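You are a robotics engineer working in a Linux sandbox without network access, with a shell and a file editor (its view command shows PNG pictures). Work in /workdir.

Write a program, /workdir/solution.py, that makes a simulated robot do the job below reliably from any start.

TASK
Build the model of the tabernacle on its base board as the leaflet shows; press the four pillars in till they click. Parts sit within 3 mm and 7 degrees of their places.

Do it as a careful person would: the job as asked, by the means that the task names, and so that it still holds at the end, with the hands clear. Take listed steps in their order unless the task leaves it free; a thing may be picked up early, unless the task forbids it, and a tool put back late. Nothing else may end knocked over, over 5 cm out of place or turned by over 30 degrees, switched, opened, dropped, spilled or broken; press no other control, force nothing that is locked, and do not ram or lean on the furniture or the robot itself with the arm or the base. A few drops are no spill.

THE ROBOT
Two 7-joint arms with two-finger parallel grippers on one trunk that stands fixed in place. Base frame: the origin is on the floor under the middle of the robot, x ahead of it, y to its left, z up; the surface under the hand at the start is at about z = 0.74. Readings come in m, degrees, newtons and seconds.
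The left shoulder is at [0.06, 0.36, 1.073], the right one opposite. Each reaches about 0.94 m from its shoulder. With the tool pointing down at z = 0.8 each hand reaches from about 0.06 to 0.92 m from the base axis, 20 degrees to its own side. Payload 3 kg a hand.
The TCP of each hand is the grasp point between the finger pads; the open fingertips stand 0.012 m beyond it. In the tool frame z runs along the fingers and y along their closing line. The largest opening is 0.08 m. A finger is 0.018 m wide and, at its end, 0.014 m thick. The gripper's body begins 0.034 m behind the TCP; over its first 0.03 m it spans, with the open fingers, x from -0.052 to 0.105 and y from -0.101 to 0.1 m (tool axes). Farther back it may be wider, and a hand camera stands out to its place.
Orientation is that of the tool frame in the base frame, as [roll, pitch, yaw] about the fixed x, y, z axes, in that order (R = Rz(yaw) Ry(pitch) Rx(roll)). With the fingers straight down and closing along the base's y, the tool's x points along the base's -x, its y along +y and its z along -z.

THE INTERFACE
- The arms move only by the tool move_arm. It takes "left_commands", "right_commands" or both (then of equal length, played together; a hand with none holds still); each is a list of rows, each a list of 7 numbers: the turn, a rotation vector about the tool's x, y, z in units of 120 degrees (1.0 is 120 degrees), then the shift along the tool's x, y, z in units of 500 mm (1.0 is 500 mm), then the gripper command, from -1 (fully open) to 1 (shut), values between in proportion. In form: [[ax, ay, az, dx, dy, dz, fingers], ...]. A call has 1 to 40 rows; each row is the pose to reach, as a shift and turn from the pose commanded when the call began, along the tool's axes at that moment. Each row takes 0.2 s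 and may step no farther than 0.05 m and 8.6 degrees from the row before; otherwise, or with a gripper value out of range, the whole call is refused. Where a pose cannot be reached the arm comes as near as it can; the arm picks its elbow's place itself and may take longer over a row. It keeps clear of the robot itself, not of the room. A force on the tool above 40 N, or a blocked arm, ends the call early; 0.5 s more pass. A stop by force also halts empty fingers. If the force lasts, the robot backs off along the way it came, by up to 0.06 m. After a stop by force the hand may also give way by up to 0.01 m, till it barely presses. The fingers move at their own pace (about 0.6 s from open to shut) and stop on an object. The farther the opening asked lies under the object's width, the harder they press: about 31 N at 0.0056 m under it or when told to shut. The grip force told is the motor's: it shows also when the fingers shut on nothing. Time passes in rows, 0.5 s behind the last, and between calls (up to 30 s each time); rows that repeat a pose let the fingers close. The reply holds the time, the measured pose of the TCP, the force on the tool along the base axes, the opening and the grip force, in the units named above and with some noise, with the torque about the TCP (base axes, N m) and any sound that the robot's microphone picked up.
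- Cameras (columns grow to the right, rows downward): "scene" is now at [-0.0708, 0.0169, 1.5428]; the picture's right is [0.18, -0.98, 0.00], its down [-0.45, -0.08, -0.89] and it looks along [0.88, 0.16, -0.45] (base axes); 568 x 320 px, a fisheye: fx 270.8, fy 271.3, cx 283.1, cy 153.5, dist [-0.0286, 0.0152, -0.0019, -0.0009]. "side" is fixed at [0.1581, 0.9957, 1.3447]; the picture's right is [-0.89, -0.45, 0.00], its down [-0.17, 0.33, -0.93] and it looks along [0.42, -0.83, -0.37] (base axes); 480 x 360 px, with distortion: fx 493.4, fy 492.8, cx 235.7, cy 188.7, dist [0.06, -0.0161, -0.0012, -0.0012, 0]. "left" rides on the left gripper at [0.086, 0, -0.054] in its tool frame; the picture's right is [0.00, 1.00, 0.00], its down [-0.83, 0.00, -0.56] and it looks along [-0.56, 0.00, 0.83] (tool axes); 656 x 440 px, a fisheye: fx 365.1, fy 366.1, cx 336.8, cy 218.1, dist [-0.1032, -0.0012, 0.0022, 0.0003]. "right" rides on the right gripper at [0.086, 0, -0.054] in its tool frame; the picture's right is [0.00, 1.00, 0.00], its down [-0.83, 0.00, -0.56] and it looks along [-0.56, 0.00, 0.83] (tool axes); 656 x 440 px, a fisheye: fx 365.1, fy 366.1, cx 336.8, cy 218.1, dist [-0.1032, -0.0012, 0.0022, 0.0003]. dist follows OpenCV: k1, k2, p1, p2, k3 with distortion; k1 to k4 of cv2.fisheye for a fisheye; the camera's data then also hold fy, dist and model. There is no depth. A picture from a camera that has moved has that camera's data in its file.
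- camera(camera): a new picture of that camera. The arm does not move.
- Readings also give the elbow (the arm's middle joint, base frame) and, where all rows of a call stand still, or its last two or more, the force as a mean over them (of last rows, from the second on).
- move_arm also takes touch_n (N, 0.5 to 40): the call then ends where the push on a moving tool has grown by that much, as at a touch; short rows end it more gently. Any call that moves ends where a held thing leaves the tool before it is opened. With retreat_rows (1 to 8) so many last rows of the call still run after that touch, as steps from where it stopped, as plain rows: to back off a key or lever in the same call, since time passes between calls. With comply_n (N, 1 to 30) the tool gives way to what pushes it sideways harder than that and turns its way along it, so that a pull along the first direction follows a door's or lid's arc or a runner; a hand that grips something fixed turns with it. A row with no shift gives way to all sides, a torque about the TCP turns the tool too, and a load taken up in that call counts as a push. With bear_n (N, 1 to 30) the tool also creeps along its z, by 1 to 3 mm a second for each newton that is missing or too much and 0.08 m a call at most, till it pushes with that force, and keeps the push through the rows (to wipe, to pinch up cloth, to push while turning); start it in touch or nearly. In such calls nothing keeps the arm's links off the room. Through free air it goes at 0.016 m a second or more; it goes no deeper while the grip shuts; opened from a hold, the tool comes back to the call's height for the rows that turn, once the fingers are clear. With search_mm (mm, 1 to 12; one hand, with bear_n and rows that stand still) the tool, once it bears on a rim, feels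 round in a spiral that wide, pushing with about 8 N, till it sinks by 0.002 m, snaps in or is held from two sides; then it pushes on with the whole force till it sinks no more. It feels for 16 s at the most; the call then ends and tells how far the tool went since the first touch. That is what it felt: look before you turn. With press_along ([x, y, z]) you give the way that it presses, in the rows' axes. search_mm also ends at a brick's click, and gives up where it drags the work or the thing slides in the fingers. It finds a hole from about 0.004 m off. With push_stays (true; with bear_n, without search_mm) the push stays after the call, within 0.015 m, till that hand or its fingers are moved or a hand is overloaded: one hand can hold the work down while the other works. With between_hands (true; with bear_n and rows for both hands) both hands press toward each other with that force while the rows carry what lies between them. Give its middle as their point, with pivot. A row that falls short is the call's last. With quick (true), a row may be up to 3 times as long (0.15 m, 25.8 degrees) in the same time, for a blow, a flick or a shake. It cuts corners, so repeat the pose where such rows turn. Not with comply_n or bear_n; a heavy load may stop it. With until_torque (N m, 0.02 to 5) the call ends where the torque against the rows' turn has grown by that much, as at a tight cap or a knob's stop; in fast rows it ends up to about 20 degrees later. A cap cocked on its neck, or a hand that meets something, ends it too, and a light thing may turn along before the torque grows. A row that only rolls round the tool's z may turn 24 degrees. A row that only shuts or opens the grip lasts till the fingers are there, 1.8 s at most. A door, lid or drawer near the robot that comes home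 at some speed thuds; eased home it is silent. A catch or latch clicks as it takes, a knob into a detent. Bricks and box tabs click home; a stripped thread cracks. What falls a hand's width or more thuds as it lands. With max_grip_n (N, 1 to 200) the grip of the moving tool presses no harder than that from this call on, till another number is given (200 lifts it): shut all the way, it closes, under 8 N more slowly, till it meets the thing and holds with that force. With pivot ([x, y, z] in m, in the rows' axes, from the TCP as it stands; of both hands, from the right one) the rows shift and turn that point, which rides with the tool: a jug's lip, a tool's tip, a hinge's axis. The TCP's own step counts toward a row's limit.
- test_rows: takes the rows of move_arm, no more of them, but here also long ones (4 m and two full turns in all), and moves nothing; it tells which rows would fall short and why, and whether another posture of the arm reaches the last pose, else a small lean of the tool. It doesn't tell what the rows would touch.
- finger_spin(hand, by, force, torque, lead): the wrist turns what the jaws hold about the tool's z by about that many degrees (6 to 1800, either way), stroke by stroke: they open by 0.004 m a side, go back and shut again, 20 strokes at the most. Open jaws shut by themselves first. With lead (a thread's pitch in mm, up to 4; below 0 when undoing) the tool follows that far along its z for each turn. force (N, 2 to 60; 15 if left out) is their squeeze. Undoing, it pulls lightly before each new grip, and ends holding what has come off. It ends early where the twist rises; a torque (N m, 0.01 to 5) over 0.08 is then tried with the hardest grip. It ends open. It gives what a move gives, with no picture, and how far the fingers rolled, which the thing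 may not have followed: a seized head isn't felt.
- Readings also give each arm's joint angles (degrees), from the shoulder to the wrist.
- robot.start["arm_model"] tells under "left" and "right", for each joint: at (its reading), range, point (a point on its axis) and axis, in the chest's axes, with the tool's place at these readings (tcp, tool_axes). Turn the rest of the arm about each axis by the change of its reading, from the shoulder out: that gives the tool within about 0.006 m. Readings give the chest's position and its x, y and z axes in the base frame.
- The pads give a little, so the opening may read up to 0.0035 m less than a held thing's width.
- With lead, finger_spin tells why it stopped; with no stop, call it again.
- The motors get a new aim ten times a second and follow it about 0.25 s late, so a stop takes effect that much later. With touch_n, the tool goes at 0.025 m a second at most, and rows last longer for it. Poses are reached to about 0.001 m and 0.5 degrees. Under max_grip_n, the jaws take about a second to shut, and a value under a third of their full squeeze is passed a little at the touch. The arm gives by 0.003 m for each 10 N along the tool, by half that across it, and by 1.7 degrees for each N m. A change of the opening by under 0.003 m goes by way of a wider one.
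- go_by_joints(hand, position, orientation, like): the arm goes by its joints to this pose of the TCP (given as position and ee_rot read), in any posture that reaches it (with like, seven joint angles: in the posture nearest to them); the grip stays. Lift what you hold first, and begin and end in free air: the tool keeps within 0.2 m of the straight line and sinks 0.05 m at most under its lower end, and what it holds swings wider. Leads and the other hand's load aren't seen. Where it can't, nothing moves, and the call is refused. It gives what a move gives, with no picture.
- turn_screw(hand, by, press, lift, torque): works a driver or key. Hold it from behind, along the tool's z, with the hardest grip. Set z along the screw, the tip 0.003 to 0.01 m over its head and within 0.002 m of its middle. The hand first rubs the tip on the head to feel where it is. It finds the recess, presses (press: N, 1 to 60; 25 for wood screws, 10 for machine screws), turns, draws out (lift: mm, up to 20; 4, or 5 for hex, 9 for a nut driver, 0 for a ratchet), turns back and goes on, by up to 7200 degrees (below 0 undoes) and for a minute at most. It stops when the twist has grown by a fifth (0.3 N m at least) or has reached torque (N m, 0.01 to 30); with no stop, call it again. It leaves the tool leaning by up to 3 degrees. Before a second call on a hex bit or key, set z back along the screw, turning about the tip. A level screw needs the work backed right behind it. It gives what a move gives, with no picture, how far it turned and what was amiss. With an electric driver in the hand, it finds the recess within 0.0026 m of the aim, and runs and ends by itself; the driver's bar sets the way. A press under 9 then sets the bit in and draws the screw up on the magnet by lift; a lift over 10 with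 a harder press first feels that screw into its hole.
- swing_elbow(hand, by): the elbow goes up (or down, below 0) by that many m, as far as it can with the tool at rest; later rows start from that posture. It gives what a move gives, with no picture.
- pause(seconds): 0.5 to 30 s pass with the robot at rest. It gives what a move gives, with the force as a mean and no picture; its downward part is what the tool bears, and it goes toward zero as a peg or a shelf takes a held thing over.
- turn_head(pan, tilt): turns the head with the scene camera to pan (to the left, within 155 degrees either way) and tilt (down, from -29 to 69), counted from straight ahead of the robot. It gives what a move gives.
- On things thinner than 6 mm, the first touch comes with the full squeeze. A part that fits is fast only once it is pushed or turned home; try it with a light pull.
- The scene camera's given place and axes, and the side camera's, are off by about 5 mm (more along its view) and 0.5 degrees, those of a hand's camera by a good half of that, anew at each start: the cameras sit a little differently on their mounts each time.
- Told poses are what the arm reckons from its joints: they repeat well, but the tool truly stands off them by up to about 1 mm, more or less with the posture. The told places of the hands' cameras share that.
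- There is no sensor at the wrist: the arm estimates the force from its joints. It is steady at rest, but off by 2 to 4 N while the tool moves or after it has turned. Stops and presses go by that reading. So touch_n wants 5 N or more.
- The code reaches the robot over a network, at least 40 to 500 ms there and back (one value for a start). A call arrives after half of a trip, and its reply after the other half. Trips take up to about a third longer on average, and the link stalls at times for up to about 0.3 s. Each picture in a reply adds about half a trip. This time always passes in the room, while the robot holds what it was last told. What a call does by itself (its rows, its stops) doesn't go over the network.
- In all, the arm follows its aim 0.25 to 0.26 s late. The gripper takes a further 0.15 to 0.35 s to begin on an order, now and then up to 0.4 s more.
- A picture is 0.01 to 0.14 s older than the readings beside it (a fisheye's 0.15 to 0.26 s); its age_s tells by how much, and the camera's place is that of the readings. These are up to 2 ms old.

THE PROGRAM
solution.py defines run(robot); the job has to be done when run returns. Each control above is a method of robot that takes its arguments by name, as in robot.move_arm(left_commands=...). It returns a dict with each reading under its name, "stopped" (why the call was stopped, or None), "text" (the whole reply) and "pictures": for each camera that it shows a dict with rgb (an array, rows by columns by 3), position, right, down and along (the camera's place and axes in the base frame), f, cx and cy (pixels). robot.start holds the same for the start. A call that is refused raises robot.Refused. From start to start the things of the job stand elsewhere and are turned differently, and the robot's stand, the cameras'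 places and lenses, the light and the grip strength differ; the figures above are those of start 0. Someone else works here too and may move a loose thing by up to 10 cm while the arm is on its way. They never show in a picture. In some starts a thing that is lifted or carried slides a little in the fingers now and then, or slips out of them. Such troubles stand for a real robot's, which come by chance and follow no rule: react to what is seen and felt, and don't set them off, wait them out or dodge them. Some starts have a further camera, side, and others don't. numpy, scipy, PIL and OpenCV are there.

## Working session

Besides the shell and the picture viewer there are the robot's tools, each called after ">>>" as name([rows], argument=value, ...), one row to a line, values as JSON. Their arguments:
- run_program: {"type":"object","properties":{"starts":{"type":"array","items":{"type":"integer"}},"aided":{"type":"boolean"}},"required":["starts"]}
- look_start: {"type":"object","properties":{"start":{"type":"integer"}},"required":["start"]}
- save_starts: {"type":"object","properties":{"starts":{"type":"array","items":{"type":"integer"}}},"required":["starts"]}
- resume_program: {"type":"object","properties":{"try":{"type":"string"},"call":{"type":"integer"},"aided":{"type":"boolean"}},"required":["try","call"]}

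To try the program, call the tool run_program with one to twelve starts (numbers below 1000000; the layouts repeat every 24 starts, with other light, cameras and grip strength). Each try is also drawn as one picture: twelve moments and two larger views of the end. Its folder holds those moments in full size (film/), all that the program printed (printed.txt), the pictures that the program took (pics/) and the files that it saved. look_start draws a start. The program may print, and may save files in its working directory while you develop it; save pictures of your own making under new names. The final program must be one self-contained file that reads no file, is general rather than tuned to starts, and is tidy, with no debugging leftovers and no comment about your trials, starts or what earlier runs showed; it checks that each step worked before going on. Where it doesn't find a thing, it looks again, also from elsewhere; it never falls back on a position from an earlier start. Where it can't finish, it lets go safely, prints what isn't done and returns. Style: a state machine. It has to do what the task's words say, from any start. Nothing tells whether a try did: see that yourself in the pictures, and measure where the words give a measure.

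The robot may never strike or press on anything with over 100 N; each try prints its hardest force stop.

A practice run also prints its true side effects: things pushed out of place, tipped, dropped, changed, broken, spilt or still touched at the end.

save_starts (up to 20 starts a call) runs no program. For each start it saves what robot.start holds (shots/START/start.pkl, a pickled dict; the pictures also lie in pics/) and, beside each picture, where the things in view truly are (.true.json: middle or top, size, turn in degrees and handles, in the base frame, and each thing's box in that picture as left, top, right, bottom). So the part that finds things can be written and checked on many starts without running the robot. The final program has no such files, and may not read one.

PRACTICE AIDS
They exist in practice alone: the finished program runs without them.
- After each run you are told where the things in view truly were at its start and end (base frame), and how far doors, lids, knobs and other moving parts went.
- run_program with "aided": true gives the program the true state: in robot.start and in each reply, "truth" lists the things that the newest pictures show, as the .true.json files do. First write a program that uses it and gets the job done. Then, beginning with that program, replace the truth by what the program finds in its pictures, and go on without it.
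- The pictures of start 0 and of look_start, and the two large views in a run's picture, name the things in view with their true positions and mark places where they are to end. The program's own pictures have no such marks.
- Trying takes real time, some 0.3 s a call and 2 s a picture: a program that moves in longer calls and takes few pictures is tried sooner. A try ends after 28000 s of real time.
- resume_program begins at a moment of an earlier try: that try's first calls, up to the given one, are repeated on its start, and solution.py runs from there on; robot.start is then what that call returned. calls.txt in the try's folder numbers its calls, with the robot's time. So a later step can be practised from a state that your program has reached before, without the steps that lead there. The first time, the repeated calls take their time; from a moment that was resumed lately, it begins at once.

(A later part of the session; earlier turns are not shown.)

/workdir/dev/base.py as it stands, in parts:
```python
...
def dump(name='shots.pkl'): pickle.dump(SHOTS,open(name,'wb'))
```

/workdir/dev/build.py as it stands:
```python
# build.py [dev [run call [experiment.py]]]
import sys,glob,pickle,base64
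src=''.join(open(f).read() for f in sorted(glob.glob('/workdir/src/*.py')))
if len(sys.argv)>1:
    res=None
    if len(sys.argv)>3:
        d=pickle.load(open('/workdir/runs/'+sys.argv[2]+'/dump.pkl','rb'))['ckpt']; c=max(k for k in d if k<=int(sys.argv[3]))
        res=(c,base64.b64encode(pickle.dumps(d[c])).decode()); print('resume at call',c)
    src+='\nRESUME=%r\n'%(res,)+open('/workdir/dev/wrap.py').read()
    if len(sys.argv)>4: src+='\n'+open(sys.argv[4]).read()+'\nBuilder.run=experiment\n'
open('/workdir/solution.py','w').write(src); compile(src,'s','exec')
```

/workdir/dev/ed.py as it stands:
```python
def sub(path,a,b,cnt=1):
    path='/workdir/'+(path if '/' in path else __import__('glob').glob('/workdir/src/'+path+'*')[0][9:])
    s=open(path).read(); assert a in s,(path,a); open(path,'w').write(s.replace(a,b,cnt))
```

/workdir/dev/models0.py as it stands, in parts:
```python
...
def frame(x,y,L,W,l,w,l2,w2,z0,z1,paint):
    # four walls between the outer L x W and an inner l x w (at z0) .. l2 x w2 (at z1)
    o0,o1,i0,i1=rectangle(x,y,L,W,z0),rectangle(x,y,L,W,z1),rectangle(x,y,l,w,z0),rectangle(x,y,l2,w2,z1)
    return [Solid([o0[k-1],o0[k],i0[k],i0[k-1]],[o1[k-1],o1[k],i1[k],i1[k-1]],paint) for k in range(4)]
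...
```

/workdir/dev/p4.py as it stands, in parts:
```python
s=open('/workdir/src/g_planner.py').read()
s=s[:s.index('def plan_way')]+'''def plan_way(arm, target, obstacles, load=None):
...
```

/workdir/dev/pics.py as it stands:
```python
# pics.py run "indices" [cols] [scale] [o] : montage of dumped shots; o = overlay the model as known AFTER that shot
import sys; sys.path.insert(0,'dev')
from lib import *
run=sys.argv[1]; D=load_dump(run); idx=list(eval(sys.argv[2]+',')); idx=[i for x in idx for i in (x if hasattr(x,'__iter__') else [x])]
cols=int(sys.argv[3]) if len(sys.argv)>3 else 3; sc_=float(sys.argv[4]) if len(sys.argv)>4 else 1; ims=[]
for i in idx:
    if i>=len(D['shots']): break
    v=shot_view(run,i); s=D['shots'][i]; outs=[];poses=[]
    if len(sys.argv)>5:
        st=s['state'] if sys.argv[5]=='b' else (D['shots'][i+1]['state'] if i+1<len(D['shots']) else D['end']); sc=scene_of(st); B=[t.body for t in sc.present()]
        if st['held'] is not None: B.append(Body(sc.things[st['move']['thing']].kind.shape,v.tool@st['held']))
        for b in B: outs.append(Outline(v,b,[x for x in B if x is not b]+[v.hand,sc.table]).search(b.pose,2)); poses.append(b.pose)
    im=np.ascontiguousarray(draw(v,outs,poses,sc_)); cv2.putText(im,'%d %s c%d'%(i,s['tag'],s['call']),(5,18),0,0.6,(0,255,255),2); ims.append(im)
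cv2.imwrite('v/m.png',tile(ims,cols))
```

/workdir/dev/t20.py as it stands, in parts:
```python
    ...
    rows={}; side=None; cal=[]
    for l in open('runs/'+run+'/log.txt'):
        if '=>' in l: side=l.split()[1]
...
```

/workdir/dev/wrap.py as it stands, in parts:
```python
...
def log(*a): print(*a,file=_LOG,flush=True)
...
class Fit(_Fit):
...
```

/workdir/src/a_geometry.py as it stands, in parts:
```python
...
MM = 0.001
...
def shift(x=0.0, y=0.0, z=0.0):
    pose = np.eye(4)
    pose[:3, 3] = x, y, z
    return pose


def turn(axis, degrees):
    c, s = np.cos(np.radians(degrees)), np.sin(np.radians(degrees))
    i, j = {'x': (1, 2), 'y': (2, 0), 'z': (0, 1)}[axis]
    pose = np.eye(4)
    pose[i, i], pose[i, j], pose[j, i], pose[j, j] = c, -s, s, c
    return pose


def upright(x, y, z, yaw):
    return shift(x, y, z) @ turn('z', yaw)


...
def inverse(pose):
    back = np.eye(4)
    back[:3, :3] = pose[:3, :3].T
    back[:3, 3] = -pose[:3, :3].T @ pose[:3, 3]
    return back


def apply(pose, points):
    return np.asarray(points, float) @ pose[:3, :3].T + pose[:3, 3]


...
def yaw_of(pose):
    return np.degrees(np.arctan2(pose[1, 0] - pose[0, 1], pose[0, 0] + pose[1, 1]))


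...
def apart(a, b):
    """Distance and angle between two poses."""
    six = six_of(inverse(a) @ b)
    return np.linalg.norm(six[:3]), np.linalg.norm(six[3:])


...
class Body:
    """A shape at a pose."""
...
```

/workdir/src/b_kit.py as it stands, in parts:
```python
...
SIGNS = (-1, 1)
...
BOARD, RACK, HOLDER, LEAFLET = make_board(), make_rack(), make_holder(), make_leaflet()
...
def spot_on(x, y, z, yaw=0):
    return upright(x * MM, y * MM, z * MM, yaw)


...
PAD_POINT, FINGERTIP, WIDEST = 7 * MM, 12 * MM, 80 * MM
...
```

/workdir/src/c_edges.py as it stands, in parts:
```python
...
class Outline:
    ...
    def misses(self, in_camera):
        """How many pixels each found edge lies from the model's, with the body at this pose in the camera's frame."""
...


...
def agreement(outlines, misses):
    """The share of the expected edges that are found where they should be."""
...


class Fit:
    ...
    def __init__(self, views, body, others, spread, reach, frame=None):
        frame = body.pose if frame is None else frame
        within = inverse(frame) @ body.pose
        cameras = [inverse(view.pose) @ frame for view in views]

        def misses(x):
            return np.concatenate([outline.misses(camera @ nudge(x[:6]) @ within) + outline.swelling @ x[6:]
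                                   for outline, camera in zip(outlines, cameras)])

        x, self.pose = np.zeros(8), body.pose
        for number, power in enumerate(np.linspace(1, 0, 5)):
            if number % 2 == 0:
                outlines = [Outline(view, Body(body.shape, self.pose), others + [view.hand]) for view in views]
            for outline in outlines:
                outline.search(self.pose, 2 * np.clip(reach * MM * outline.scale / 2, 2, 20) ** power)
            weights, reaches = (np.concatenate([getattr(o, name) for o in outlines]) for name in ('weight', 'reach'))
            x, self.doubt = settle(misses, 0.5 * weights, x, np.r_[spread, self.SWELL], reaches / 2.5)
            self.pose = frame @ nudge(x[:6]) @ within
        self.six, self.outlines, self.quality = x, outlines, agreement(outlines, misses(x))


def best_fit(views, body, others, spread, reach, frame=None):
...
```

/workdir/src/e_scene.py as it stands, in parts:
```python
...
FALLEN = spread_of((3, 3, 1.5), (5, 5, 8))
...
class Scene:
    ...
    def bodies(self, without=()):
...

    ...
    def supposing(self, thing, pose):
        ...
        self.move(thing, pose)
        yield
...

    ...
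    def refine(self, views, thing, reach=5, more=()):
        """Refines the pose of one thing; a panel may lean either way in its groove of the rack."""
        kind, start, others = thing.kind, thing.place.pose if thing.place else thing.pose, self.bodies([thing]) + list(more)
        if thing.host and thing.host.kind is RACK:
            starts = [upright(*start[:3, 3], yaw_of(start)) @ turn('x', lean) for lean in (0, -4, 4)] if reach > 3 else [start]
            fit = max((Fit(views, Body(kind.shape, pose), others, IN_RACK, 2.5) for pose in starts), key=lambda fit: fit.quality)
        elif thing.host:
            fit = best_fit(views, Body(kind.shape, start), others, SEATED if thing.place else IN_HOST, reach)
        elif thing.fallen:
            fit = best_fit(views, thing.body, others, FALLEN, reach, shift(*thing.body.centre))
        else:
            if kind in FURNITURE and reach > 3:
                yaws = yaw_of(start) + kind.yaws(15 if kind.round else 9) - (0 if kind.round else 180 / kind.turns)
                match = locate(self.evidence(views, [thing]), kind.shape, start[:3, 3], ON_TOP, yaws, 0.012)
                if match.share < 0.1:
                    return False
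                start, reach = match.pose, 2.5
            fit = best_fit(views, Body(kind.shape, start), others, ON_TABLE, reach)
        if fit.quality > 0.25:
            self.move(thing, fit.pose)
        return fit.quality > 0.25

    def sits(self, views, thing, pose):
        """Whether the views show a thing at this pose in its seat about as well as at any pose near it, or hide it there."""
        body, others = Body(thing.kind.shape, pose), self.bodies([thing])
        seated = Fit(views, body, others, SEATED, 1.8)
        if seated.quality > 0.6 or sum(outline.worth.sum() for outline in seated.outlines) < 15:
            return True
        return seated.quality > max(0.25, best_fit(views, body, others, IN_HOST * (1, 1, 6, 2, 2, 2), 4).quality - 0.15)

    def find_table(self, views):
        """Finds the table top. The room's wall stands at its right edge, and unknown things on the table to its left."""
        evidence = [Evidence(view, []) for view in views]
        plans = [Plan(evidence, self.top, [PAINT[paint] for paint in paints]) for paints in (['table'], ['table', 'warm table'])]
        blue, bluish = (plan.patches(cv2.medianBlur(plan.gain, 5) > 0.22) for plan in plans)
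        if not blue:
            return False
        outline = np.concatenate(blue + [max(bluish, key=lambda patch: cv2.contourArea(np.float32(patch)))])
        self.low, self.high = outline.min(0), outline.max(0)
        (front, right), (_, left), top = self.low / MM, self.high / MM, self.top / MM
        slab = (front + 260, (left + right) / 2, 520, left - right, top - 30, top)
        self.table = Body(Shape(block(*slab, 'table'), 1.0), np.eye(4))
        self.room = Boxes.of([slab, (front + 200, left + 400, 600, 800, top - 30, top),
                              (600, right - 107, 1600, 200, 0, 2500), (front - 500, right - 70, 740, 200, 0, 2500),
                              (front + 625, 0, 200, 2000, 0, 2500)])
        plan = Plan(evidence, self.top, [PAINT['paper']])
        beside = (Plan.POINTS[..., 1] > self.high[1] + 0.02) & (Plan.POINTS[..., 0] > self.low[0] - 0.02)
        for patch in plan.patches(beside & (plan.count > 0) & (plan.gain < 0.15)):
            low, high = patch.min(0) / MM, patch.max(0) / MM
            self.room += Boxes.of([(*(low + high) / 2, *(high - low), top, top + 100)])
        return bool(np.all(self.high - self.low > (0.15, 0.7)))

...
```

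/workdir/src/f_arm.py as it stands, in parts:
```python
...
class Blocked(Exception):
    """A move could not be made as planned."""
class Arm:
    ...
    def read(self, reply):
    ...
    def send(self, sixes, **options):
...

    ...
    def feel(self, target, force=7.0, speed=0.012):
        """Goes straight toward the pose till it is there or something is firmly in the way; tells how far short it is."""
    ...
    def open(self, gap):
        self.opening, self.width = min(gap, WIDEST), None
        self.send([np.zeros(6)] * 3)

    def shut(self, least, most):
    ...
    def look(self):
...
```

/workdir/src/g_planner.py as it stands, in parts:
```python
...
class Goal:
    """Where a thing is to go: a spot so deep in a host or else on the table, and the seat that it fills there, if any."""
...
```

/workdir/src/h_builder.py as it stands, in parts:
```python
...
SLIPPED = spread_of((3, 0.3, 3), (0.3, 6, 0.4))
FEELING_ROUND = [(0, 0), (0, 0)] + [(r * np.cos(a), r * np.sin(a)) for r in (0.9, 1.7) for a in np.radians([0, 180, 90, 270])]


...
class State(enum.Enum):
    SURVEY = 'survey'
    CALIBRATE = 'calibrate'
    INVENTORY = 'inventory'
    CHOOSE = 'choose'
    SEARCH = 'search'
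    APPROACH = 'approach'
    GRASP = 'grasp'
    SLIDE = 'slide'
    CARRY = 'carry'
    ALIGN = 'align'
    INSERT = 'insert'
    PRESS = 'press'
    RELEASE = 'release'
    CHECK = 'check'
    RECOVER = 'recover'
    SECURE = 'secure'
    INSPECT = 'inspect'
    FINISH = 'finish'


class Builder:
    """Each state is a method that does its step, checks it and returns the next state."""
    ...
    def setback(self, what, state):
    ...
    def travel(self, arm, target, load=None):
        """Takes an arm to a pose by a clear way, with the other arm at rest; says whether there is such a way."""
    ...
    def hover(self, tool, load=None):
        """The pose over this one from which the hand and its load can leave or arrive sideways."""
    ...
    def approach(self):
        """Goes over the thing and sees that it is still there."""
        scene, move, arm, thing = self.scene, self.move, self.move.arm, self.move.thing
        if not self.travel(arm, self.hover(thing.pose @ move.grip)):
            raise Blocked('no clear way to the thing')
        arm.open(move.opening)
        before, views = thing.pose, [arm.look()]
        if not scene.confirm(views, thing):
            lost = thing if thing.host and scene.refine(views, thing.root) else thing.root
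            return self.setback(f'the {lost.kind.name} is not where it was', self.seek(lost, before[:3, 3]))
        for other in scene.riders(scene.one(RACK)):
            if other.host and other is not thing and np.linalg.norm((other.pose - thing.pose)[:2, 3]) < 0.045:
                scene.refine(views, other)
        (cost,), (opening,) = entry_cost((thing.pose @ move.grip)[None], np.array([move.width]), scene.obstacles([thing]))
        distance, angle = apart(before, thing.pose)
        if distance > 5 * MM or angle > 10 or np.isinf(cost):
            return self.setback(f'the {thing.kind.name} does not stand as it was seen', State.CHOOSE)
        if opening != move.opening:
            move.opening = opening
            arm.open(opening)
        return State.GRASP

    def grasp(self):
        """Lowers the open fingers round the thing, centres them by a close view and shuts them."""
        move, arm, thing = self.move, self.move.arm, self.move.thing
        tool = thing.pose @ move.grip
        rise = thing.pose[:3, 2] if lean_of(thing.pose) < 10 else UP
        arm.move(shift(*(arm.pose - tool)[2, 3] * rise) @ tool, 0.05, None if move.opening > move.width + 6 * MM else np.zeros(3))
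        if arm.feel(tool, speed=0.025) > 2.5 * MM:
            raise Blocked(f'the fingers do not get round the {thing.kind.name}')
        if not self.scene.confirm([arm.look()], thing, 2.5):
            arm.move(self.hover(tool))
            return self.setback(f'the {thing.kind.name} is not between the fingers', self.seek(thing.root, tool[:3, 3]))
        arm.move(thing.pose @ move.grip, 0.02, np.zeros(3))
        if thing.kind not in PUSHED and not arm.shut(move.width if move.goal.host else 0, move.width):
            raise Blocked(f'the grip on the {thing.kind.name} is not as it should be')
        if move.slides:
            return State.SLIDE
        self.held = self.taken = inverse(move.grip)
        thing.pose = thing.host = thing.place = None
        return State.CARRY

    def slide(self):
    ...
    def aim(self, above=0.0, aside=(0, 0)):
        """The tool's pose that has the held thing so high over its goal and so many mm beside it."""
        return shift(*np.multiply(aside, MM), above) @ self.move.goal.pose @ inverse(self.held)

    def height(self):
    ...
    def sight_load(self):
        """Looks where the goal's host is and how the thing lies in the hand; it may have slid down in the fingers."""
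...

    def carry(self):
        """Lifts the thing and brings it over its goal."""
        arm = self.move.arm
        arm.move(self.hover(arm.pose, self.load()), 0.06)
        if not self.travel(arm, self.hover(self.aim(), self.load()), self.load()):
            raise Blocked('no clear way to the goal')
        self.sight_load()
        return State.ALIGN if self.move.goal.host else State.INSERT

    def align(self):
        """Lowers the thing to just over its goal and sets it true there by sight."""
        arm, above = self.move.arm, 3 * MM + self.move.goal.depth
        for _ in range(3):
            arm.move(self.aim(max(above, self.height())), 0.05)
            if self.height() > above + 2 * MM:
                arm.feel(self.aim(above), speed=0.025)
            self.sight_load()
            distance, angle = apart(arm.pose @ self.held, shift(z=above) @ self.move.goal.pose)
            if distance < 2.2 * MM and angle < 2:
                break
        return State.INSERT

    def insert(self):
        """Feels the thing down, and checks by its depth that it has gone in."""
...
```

View /workdir/v/m.png

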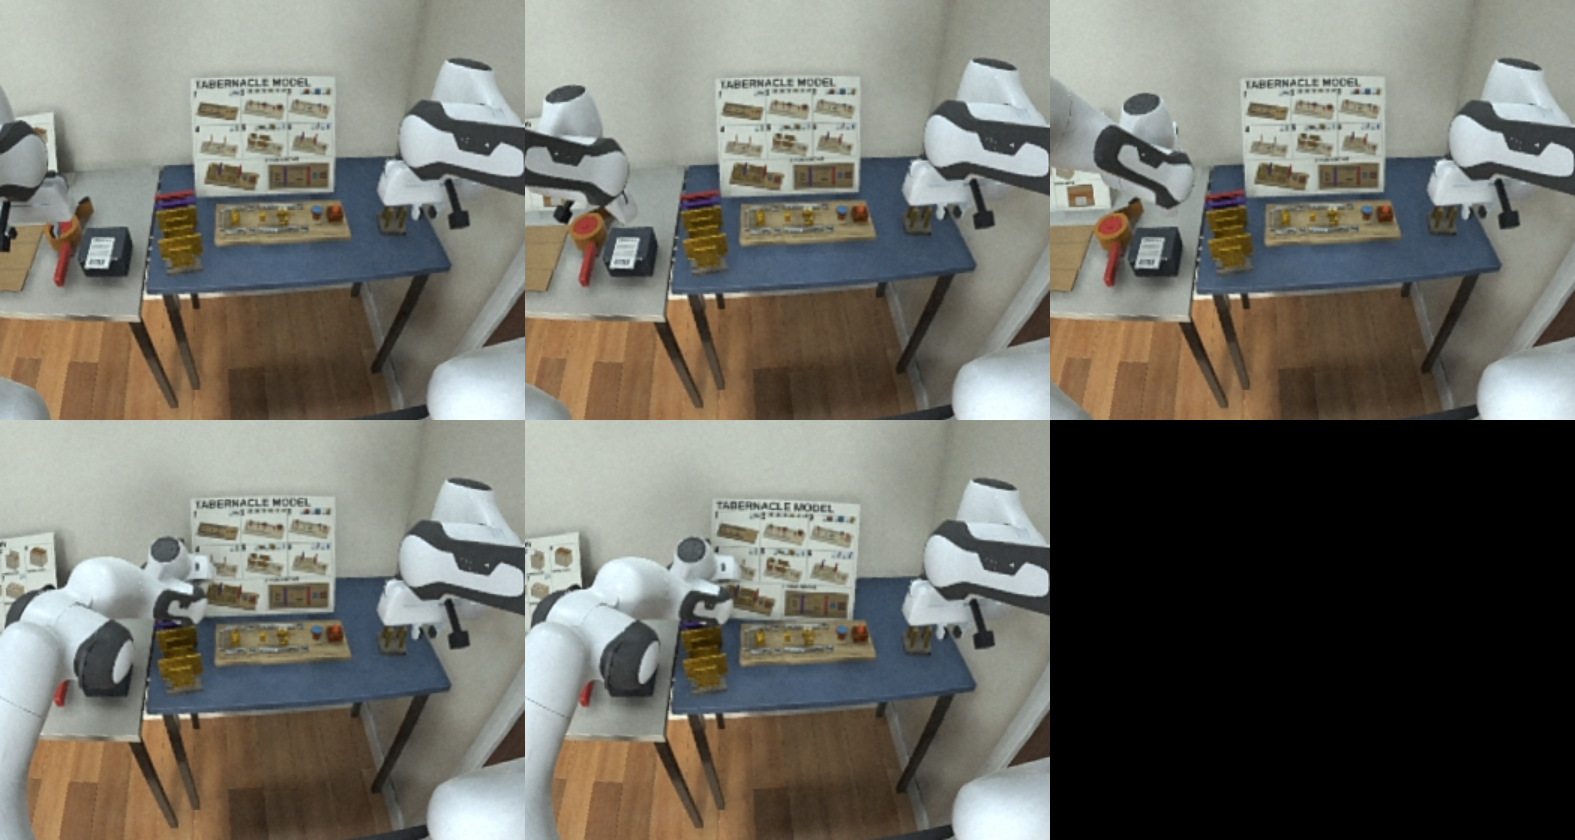

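```bash
cd /workdir; cat > /tmp/e.py <<'E'
import sys; sys.path.insert(0,'dev')
from ed import sub
sub('f','''        self.opening, self.width = min(gap, WIDEST), None
        self.send([np.zeros(6)] * 3)
''','''        before, self.opening, self.width = self.opening, min(gap, WIDEST), None
        if self.opening != before:
            self.send([np.zeros(6)] * 3)
''')
sub('h','''        if not self.travel(arm, self.hover(thing.pose @ move.grip)):
''','''        arm.open(min(arm.opening, move.opening))
        if not self.travel(arm, self.hover(thing.pose @ move.grip)):
''')
sub('h','''        if opening != move.opening:
            move.opening = opening
            arm.open(opening)
''','''        move.opening = opening
        arm.open(opening)
''')
sub('c','''        self.six, self.outlines, self.quality = x, outlines, agreement(outlines, misses(x))
''','''        self.six, self.outlines, self.quality = x, outlines, agreement(outlines, misses(x))
        self.hidden = sum(outline.worth.sum() for outline in outlines) < 13
''')
sub('e','''        if seated.quality > 0.6 or sum(outline.worth.sum() for outline in seated.outlines) < 15:''','''        if seated.quality > 0.6 or seated.hidden:''')
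sub('e','''        if fit.quality > 0.25:
            self.move(thing, fit.pose)
''','''        if thing.place and fit.hidden:
            return True
        if fit.quality > 0.25:
            self.move(thing, fit.pose)
''')
sub('e','''    def find_table(self, views):''','''    def likeness(self, views, thing, pose, frame, more):
        """How well the views agree with a thing and all that rides on it at about this pose, or tilted about the frame."""
        with self.supposing(thing, pose):
            return Fit(views, thing.body, self.bodies([thing]) + more, FALLEN, 4, frame).quality

    def find_table(self, views):''')
sub('h','''FEELING_ROUND = [(0, 0), (0, 0)] + [(r * np.cos(a), r * np.sin(a)) for r in (0.9, 1.7) for a in np.radians([0, 180, 90, 270])]
''','''FEELING_ROUND = [(0, 0)] + [(side * along, side * across) for along, across in ((1.2, 0), (0, 0.9), (2.2, 0), (1.4, 0.8), (1.4, -0.8))
                            for side in SIGNS]
''')
sub('h','''        """The tool's pose that has the held thing so high over its goal and so many mm beside it."""
        return shift(*np.multiply(aside, MM), above) @ self.move.goal.pose @ inverse(self.held)''','''        """The tool's pose that has the held thing so high over its goal and so many mm along and across it."""
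        return shift(z=above) @ self.move.goal.pose @ spot_on(*aside, 0) @ inverse(self.held)''')
sub('h','''    CARRY = 'carry'
''','''    LIFT = 'lift'
    CARRY = 'carry'
''')
sub('h','''        if move.slides:
            return State.SLIDE
        self.held = self.taken = inverse(move.grip)
        thing.pose = thing.host = thing.place = None
        return State.CARRY
''','''        return State.SLIDE if move.slides else State.LIFT
''')
sub('h','''    def carry(self):
        """Lifts the thing and brings it over its goal."""''','''    def unwedge(self, rack):
        """Sets the held panel upright if it leans away from the rack's middle; like that it would jam in its groove."""
        arm, foot = self.move.arm, apply(self.held, (0, 0, 4 * MM))
        panel = inverse(rack.pose) @ arm.pose @ self.held
        lean, outward = np.degrees(panel[0, 2]), np.copysign(1, panel[0, 3])
        if lean * outward > 1:
            groove = upright(*apply(arm.pose, foot), yaw_of(rack.pose))
            arm.move(groove @ turn('y', -lean - outward) @ inverse(groove) @ arm.pose, 0.01, foot)

    def lift(self):
        """Draws the thing out of its host, and puts it back if the host comes along."""
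        move, arm, thing, scene = self.move, self.move.arm, self.move.thing, self.scene
        self.held = self.taken = inverse(move.grip)
        host, pose, thing.pose, thing.host, thing.place = thing.host, thing.pose, None, None, None
        if not host:
            return State.CARRY
        if host.kind is RACK:
            self.unwedge(host)
        start = arm.pose
        arm.move(shift(z=0.025) @ start, 0.03)
        views, load = [arm.look()], [Body(thing.kind.shape, arm.pose @ self.held)]
        stayed, raised = (scene.likeness(views, host, shift(z=rise) @ host.pose, arm.pose @ self.held, load) for rise in (0, 0.022))
        if raised < stayed + 0.1:
            return State.CARRY
        arm.feel(start)
        thing.failed_grips.append(move.grip)
        move.goal = Goal(inverse(host.pose) @ pose, host)
        return self.setback(f'the {host.kind.name} comes along with the {thing.kind.name}', State.RELEASE)

    def carry(self):
        """Raises the thing and brings it over its goal."""''')
sub('h','''            if self.height() > above + 2 * MM:
                arm.feel(self.aim(above), speed=0.025)
            self.sight_load()
            distance, angle = apart(arm.pose @ self.held, shift(z=above) @ self.move.goal.pose)
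            if distance < 2.2 * MM and angle < 2:
                break
        return State.INSERT
''','''            if self.height() > above + 2 * MM and arm.feel(self.aim(above), speed=0.025) > 0.02:
                break
            self.sight_load()
            distance, angle = apart(arm.pose @ self.held, shift(z=above) @ self.move.goal.pose)
            if distance < 2.2 * MM and angle < 2:
                break
        if self.height() > above + 6 * MM:
            raise Blocked(f'something is in the way of the {self.move.thing.kind.name}')
        return State.INSERT
''')
E
python3 /tmp/e.py; cat > dev/x15.py <<'E'
def experiment(b):
    st=State.CHOOSE; uw=Builder.unwedge; Builder.unwedge=lambda s,r: None; n=0
    while True:
        if st is State.LIFT:
            n+=1
            if n==2: Builder.unwedge=uw
        st=getattr(b,st.value)()
        if st is State.CARRY or n>2: break
    print(st,n)
E
python3 dev/build.py dev 028_start112 846 dev/x15.py
```

```text
resume at call 846
```

>>> resume_program(try="028_start112", call=846)

```text
start 112: the program ran to its end; ended at 1187 s after 43 calls; force stops 0; side effects: tb screen is still touched; picture: runs/031_start112/film.png
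truly, at the start (base frame, m): model base board middle [0.747, -0.178, 0.755], turned -86.0 degrees; model ark middle [0.595, -0.022, 0.752], turned 149.0 degrees; winged ark lid middle [0.812, -0.477, 0.753], turned 138.0 degrees; incense altar middle [0.577, -0.259, 0.757], turned -32.0 degrees; showbread table middle [0.627, -0.209, 0.756], turned -108.0 degrees; seven-branched lampstand middle [0.594, -0.128, 0.764], turned 129.0 degrees; laver foot middle [0.834, 0.175, 0.753], turned -131.0 degrees; laver basin middle [0.904, -0.476, 0.749], turned 160.0 degrees; bronze altar middle [0.753, -0.489, 0.757], turned -117.0 degrees; fire grate middle [0.555, -0.333, 0.754], turned -115.0 degrees; end wall panel middle [0.636, 0.094, 0.783], turned -90.0 degrees; short wall panel middle [0.566, 0.094, 0.783], turned -90.0 degrees; short wall panel middle [0.671, 0.093, 0.783], turned -90.0 degrees; long wall panel middle [0.601, 0.094, 0.783], turned -90.0 degrees; long wall panel middle [0.706, 0.093, 0.783], turned -90.0 degrees; purple veil panel middle [0.741, 0.093, 0.78], turned -90.0 degrees
truly, at the end (base frame, m): model base board middle [0.706, -0.179, 0.755], turned -86.0 degrees; model ark middle [0.697, -0.054, 0.767], turned -86.0 degrees; winged ark lid middle [0.698, -0.054, 0.786], turned 94.0 degrees; incense altar middle [0.703, -0.128, 0.772], turned 4.0 degrees; showbread table middle [0.727, -0.182, 0.771], turned -86.0 degrees; seven-branched lampstand middle [0.687, -0.185, 0.779], turned 94.0 degrees; laver foot middle [0.714, -0.276, 0.768], turned -98.0 degrees; laver basin middle [0.714, -0.276, 0.784], turned 58.0 degrees; bronze altar middle [0.718, -0.328, 0.772], turned -86.0 degrees; fire grate middle [0.718, -0.327, 0.792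], turned -86.0 degrees; end wall panel middle [0.694, -0.016, 0.798], turned -176.0 degrees; short wall panel middle [0.743, -0.05, 0.798], turned -86.0 degrees; short wall panel middle [0.651, -0.058, 0.798], turned -86.0 degrees; long wall panel middle [0.751, -0.164, 0.798], turned -86.0 degrees; long wall panel middle [0.66, -0.17, 0.798], turned -86.0 degrees; purple veil panel middle [0.636, 0.093, 0.78], turned -91.0 degrees
[868] the panel rack comes along with the red screen
State.CARRY 2
calls 889 sim 1186 s real 40 s open seats 2
```

```bash
cd /workdir; python3 dev/lg.py 031_start112 0 2000 f | cut -c1-420; python3 - <<'E'
import pickle
d=pickle.load(open('runs/031_start112/dump.pkl','rb')); print([(i,s['tag']) for i,s in enumerate(d['shots'])])
E
python3 dev/pics.py 031_start112 "2,6" 2 1
```

```text
CHOOSE 846 => right red screen seat cost 1.5 slant 0 open 14/22 at [671.3 92.7 745.3] to [710.5 -236.7 773.8] (0s);
APPROACH 846 |p0 panel rack r5 q0.89 [0.1 0.8 0.4] [0 0.1 0] n437; red screen r2 q0.09 [-0.1 0 -0.1] [0.3 0 0] n136; red screen r2 q0.08 [0 0 0] [-0.2 0 0.2] n167; red screen r2 q0.77 [0 0 -0.1] [-0.3 0 -0.1] n143; purple veil r2 q0.70 [-0.3 -0.1 0] [-0.3 0 0.1] n96; purple veil r2 q0.69 [-0.3 -0.2 0] [3.6 0 0.2] n96; purple veil r2 q0.25 [-0.4 0.3 0] [-2.2 0 0.1] n88;
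GRASP 856 |p1 panel rack r2 q0.92 [0.1 -0.1 -0.3] [-0.1 0.1 0] n394; red screen r2 q0.80 [-0.2 -0.1 0.1] [-0.1 0 -0.1] n140; shut 12.9 for 14.0;
LIFT 864 |p2 panel rack hand r4 q0.10 [3.9 -1.6 0.5] [0.1 0.8 1.3] n442; panel rack hand r4 q0.31 [1.3 0.7 -0.1] [-1.1 -1.9 1.3] n411; feel -> [-39.6 330.2 -28.5] F [0.4 -0.2 0.3] gap 12.9; SETBACK the panel rack comes along with the red screen;
RELEASE 868
CHECK 870 |p3 panel rack r5 q0.92 [-0.9 0.1 0.2] [0 0 0.1] n391; red screen r2 q0.80 [0.2 0 0.2] [0 0 0] n139; red screen r2 q0.12 [0.3 0 0.2] [-0.6 0 0] n117; red screen r2 q0.10 [0.3 0 0.2] [-0.6 0 0.1] n139;
CHOOSE 872 => right red screen seat cost 3.7 slant 5 open 14/22 at [670.8 93.7 745.4] to [710.5 -236.7 773.8] (0s);
APPROACH 872 |p4 panel rack r5 q0.92 [0.3 0 -0.6] [0.1 -0.2 -0.1] n421; red screen r2 q0.82 [-0.2 0 -0.1] [-0.3 0 0.2] n135; red screen r2 q0.08 [-0.2 0 0] [0.5 0 0] n139; red screen r2 q0.08 [-0.2 -0.1 -0.1] [0.9 0 -0.1] n126; purple veil r2 q0.84 [-0.3 0.1 -0.1] [-0.2 0 0.1] n95; purple veil r2 q0.49 [-0.5 -0.3 0] [2.7 0 0] n97; purple veil r2 q0.18 [-0.4 0.1 0] [-1.4 0 0.1] n61;
GRASP 878 |p5 panel rack r2 q0.94 [-0.1 0.1 0.1] [0.1 0 0] n433; red screen r2 q0.78 [0.2 0 -0.1] [0.1 0 0.1] n116; shut 13.3 for 14.0;
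LIFT 886 |p6 panel rack hand r4 q0.91 [0.1 0 0] [0 0 0] n430; panel rack hand r4 q0.29 [5.5 3.2 0] [0.2 0.5 0] n419;
[(0, 'approach'), (1, 'grasp'), (2, 'lift'), (3, 'check'), (4, 'approach'), (5, 'grasp'), (6, 'lift')]
```

View /workdir/v/m.png

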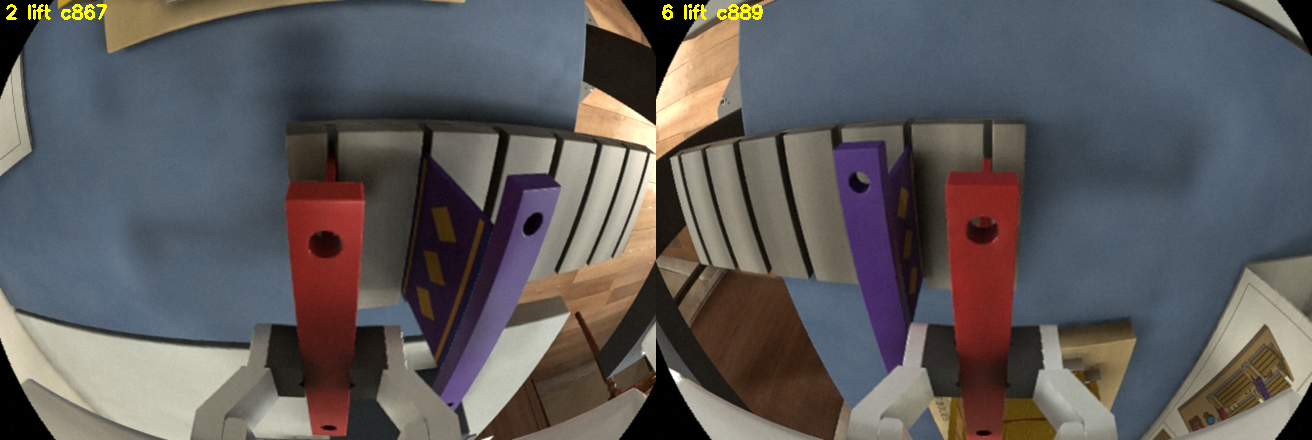

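```bash
cd /workdir; python3 - <<'E'
import sys; sys.path.insert(0,'dev')
from ed import sub
sub('h','raised < stayed + 0.1','raised < stayed + 0.05')
E
python3 dev/build.py dev; cat > dev/sum.py <<'E'
# sum.py prefix: setbacks and ending of each run
import sys,glob,re
for r in sorted(glob.glob('/workdir/runs/'+sys.argv[1]+'_*')):
    L=open(r+'/log.txt').read(); n=len(re.findall('^INSERT',L,re.M))
    print(r.split('/')[-1],'inserts',n,'|',open(r+'/printed.txt').read().replace('\n',' | ')[:900])
E
```

```text
(no output)
```

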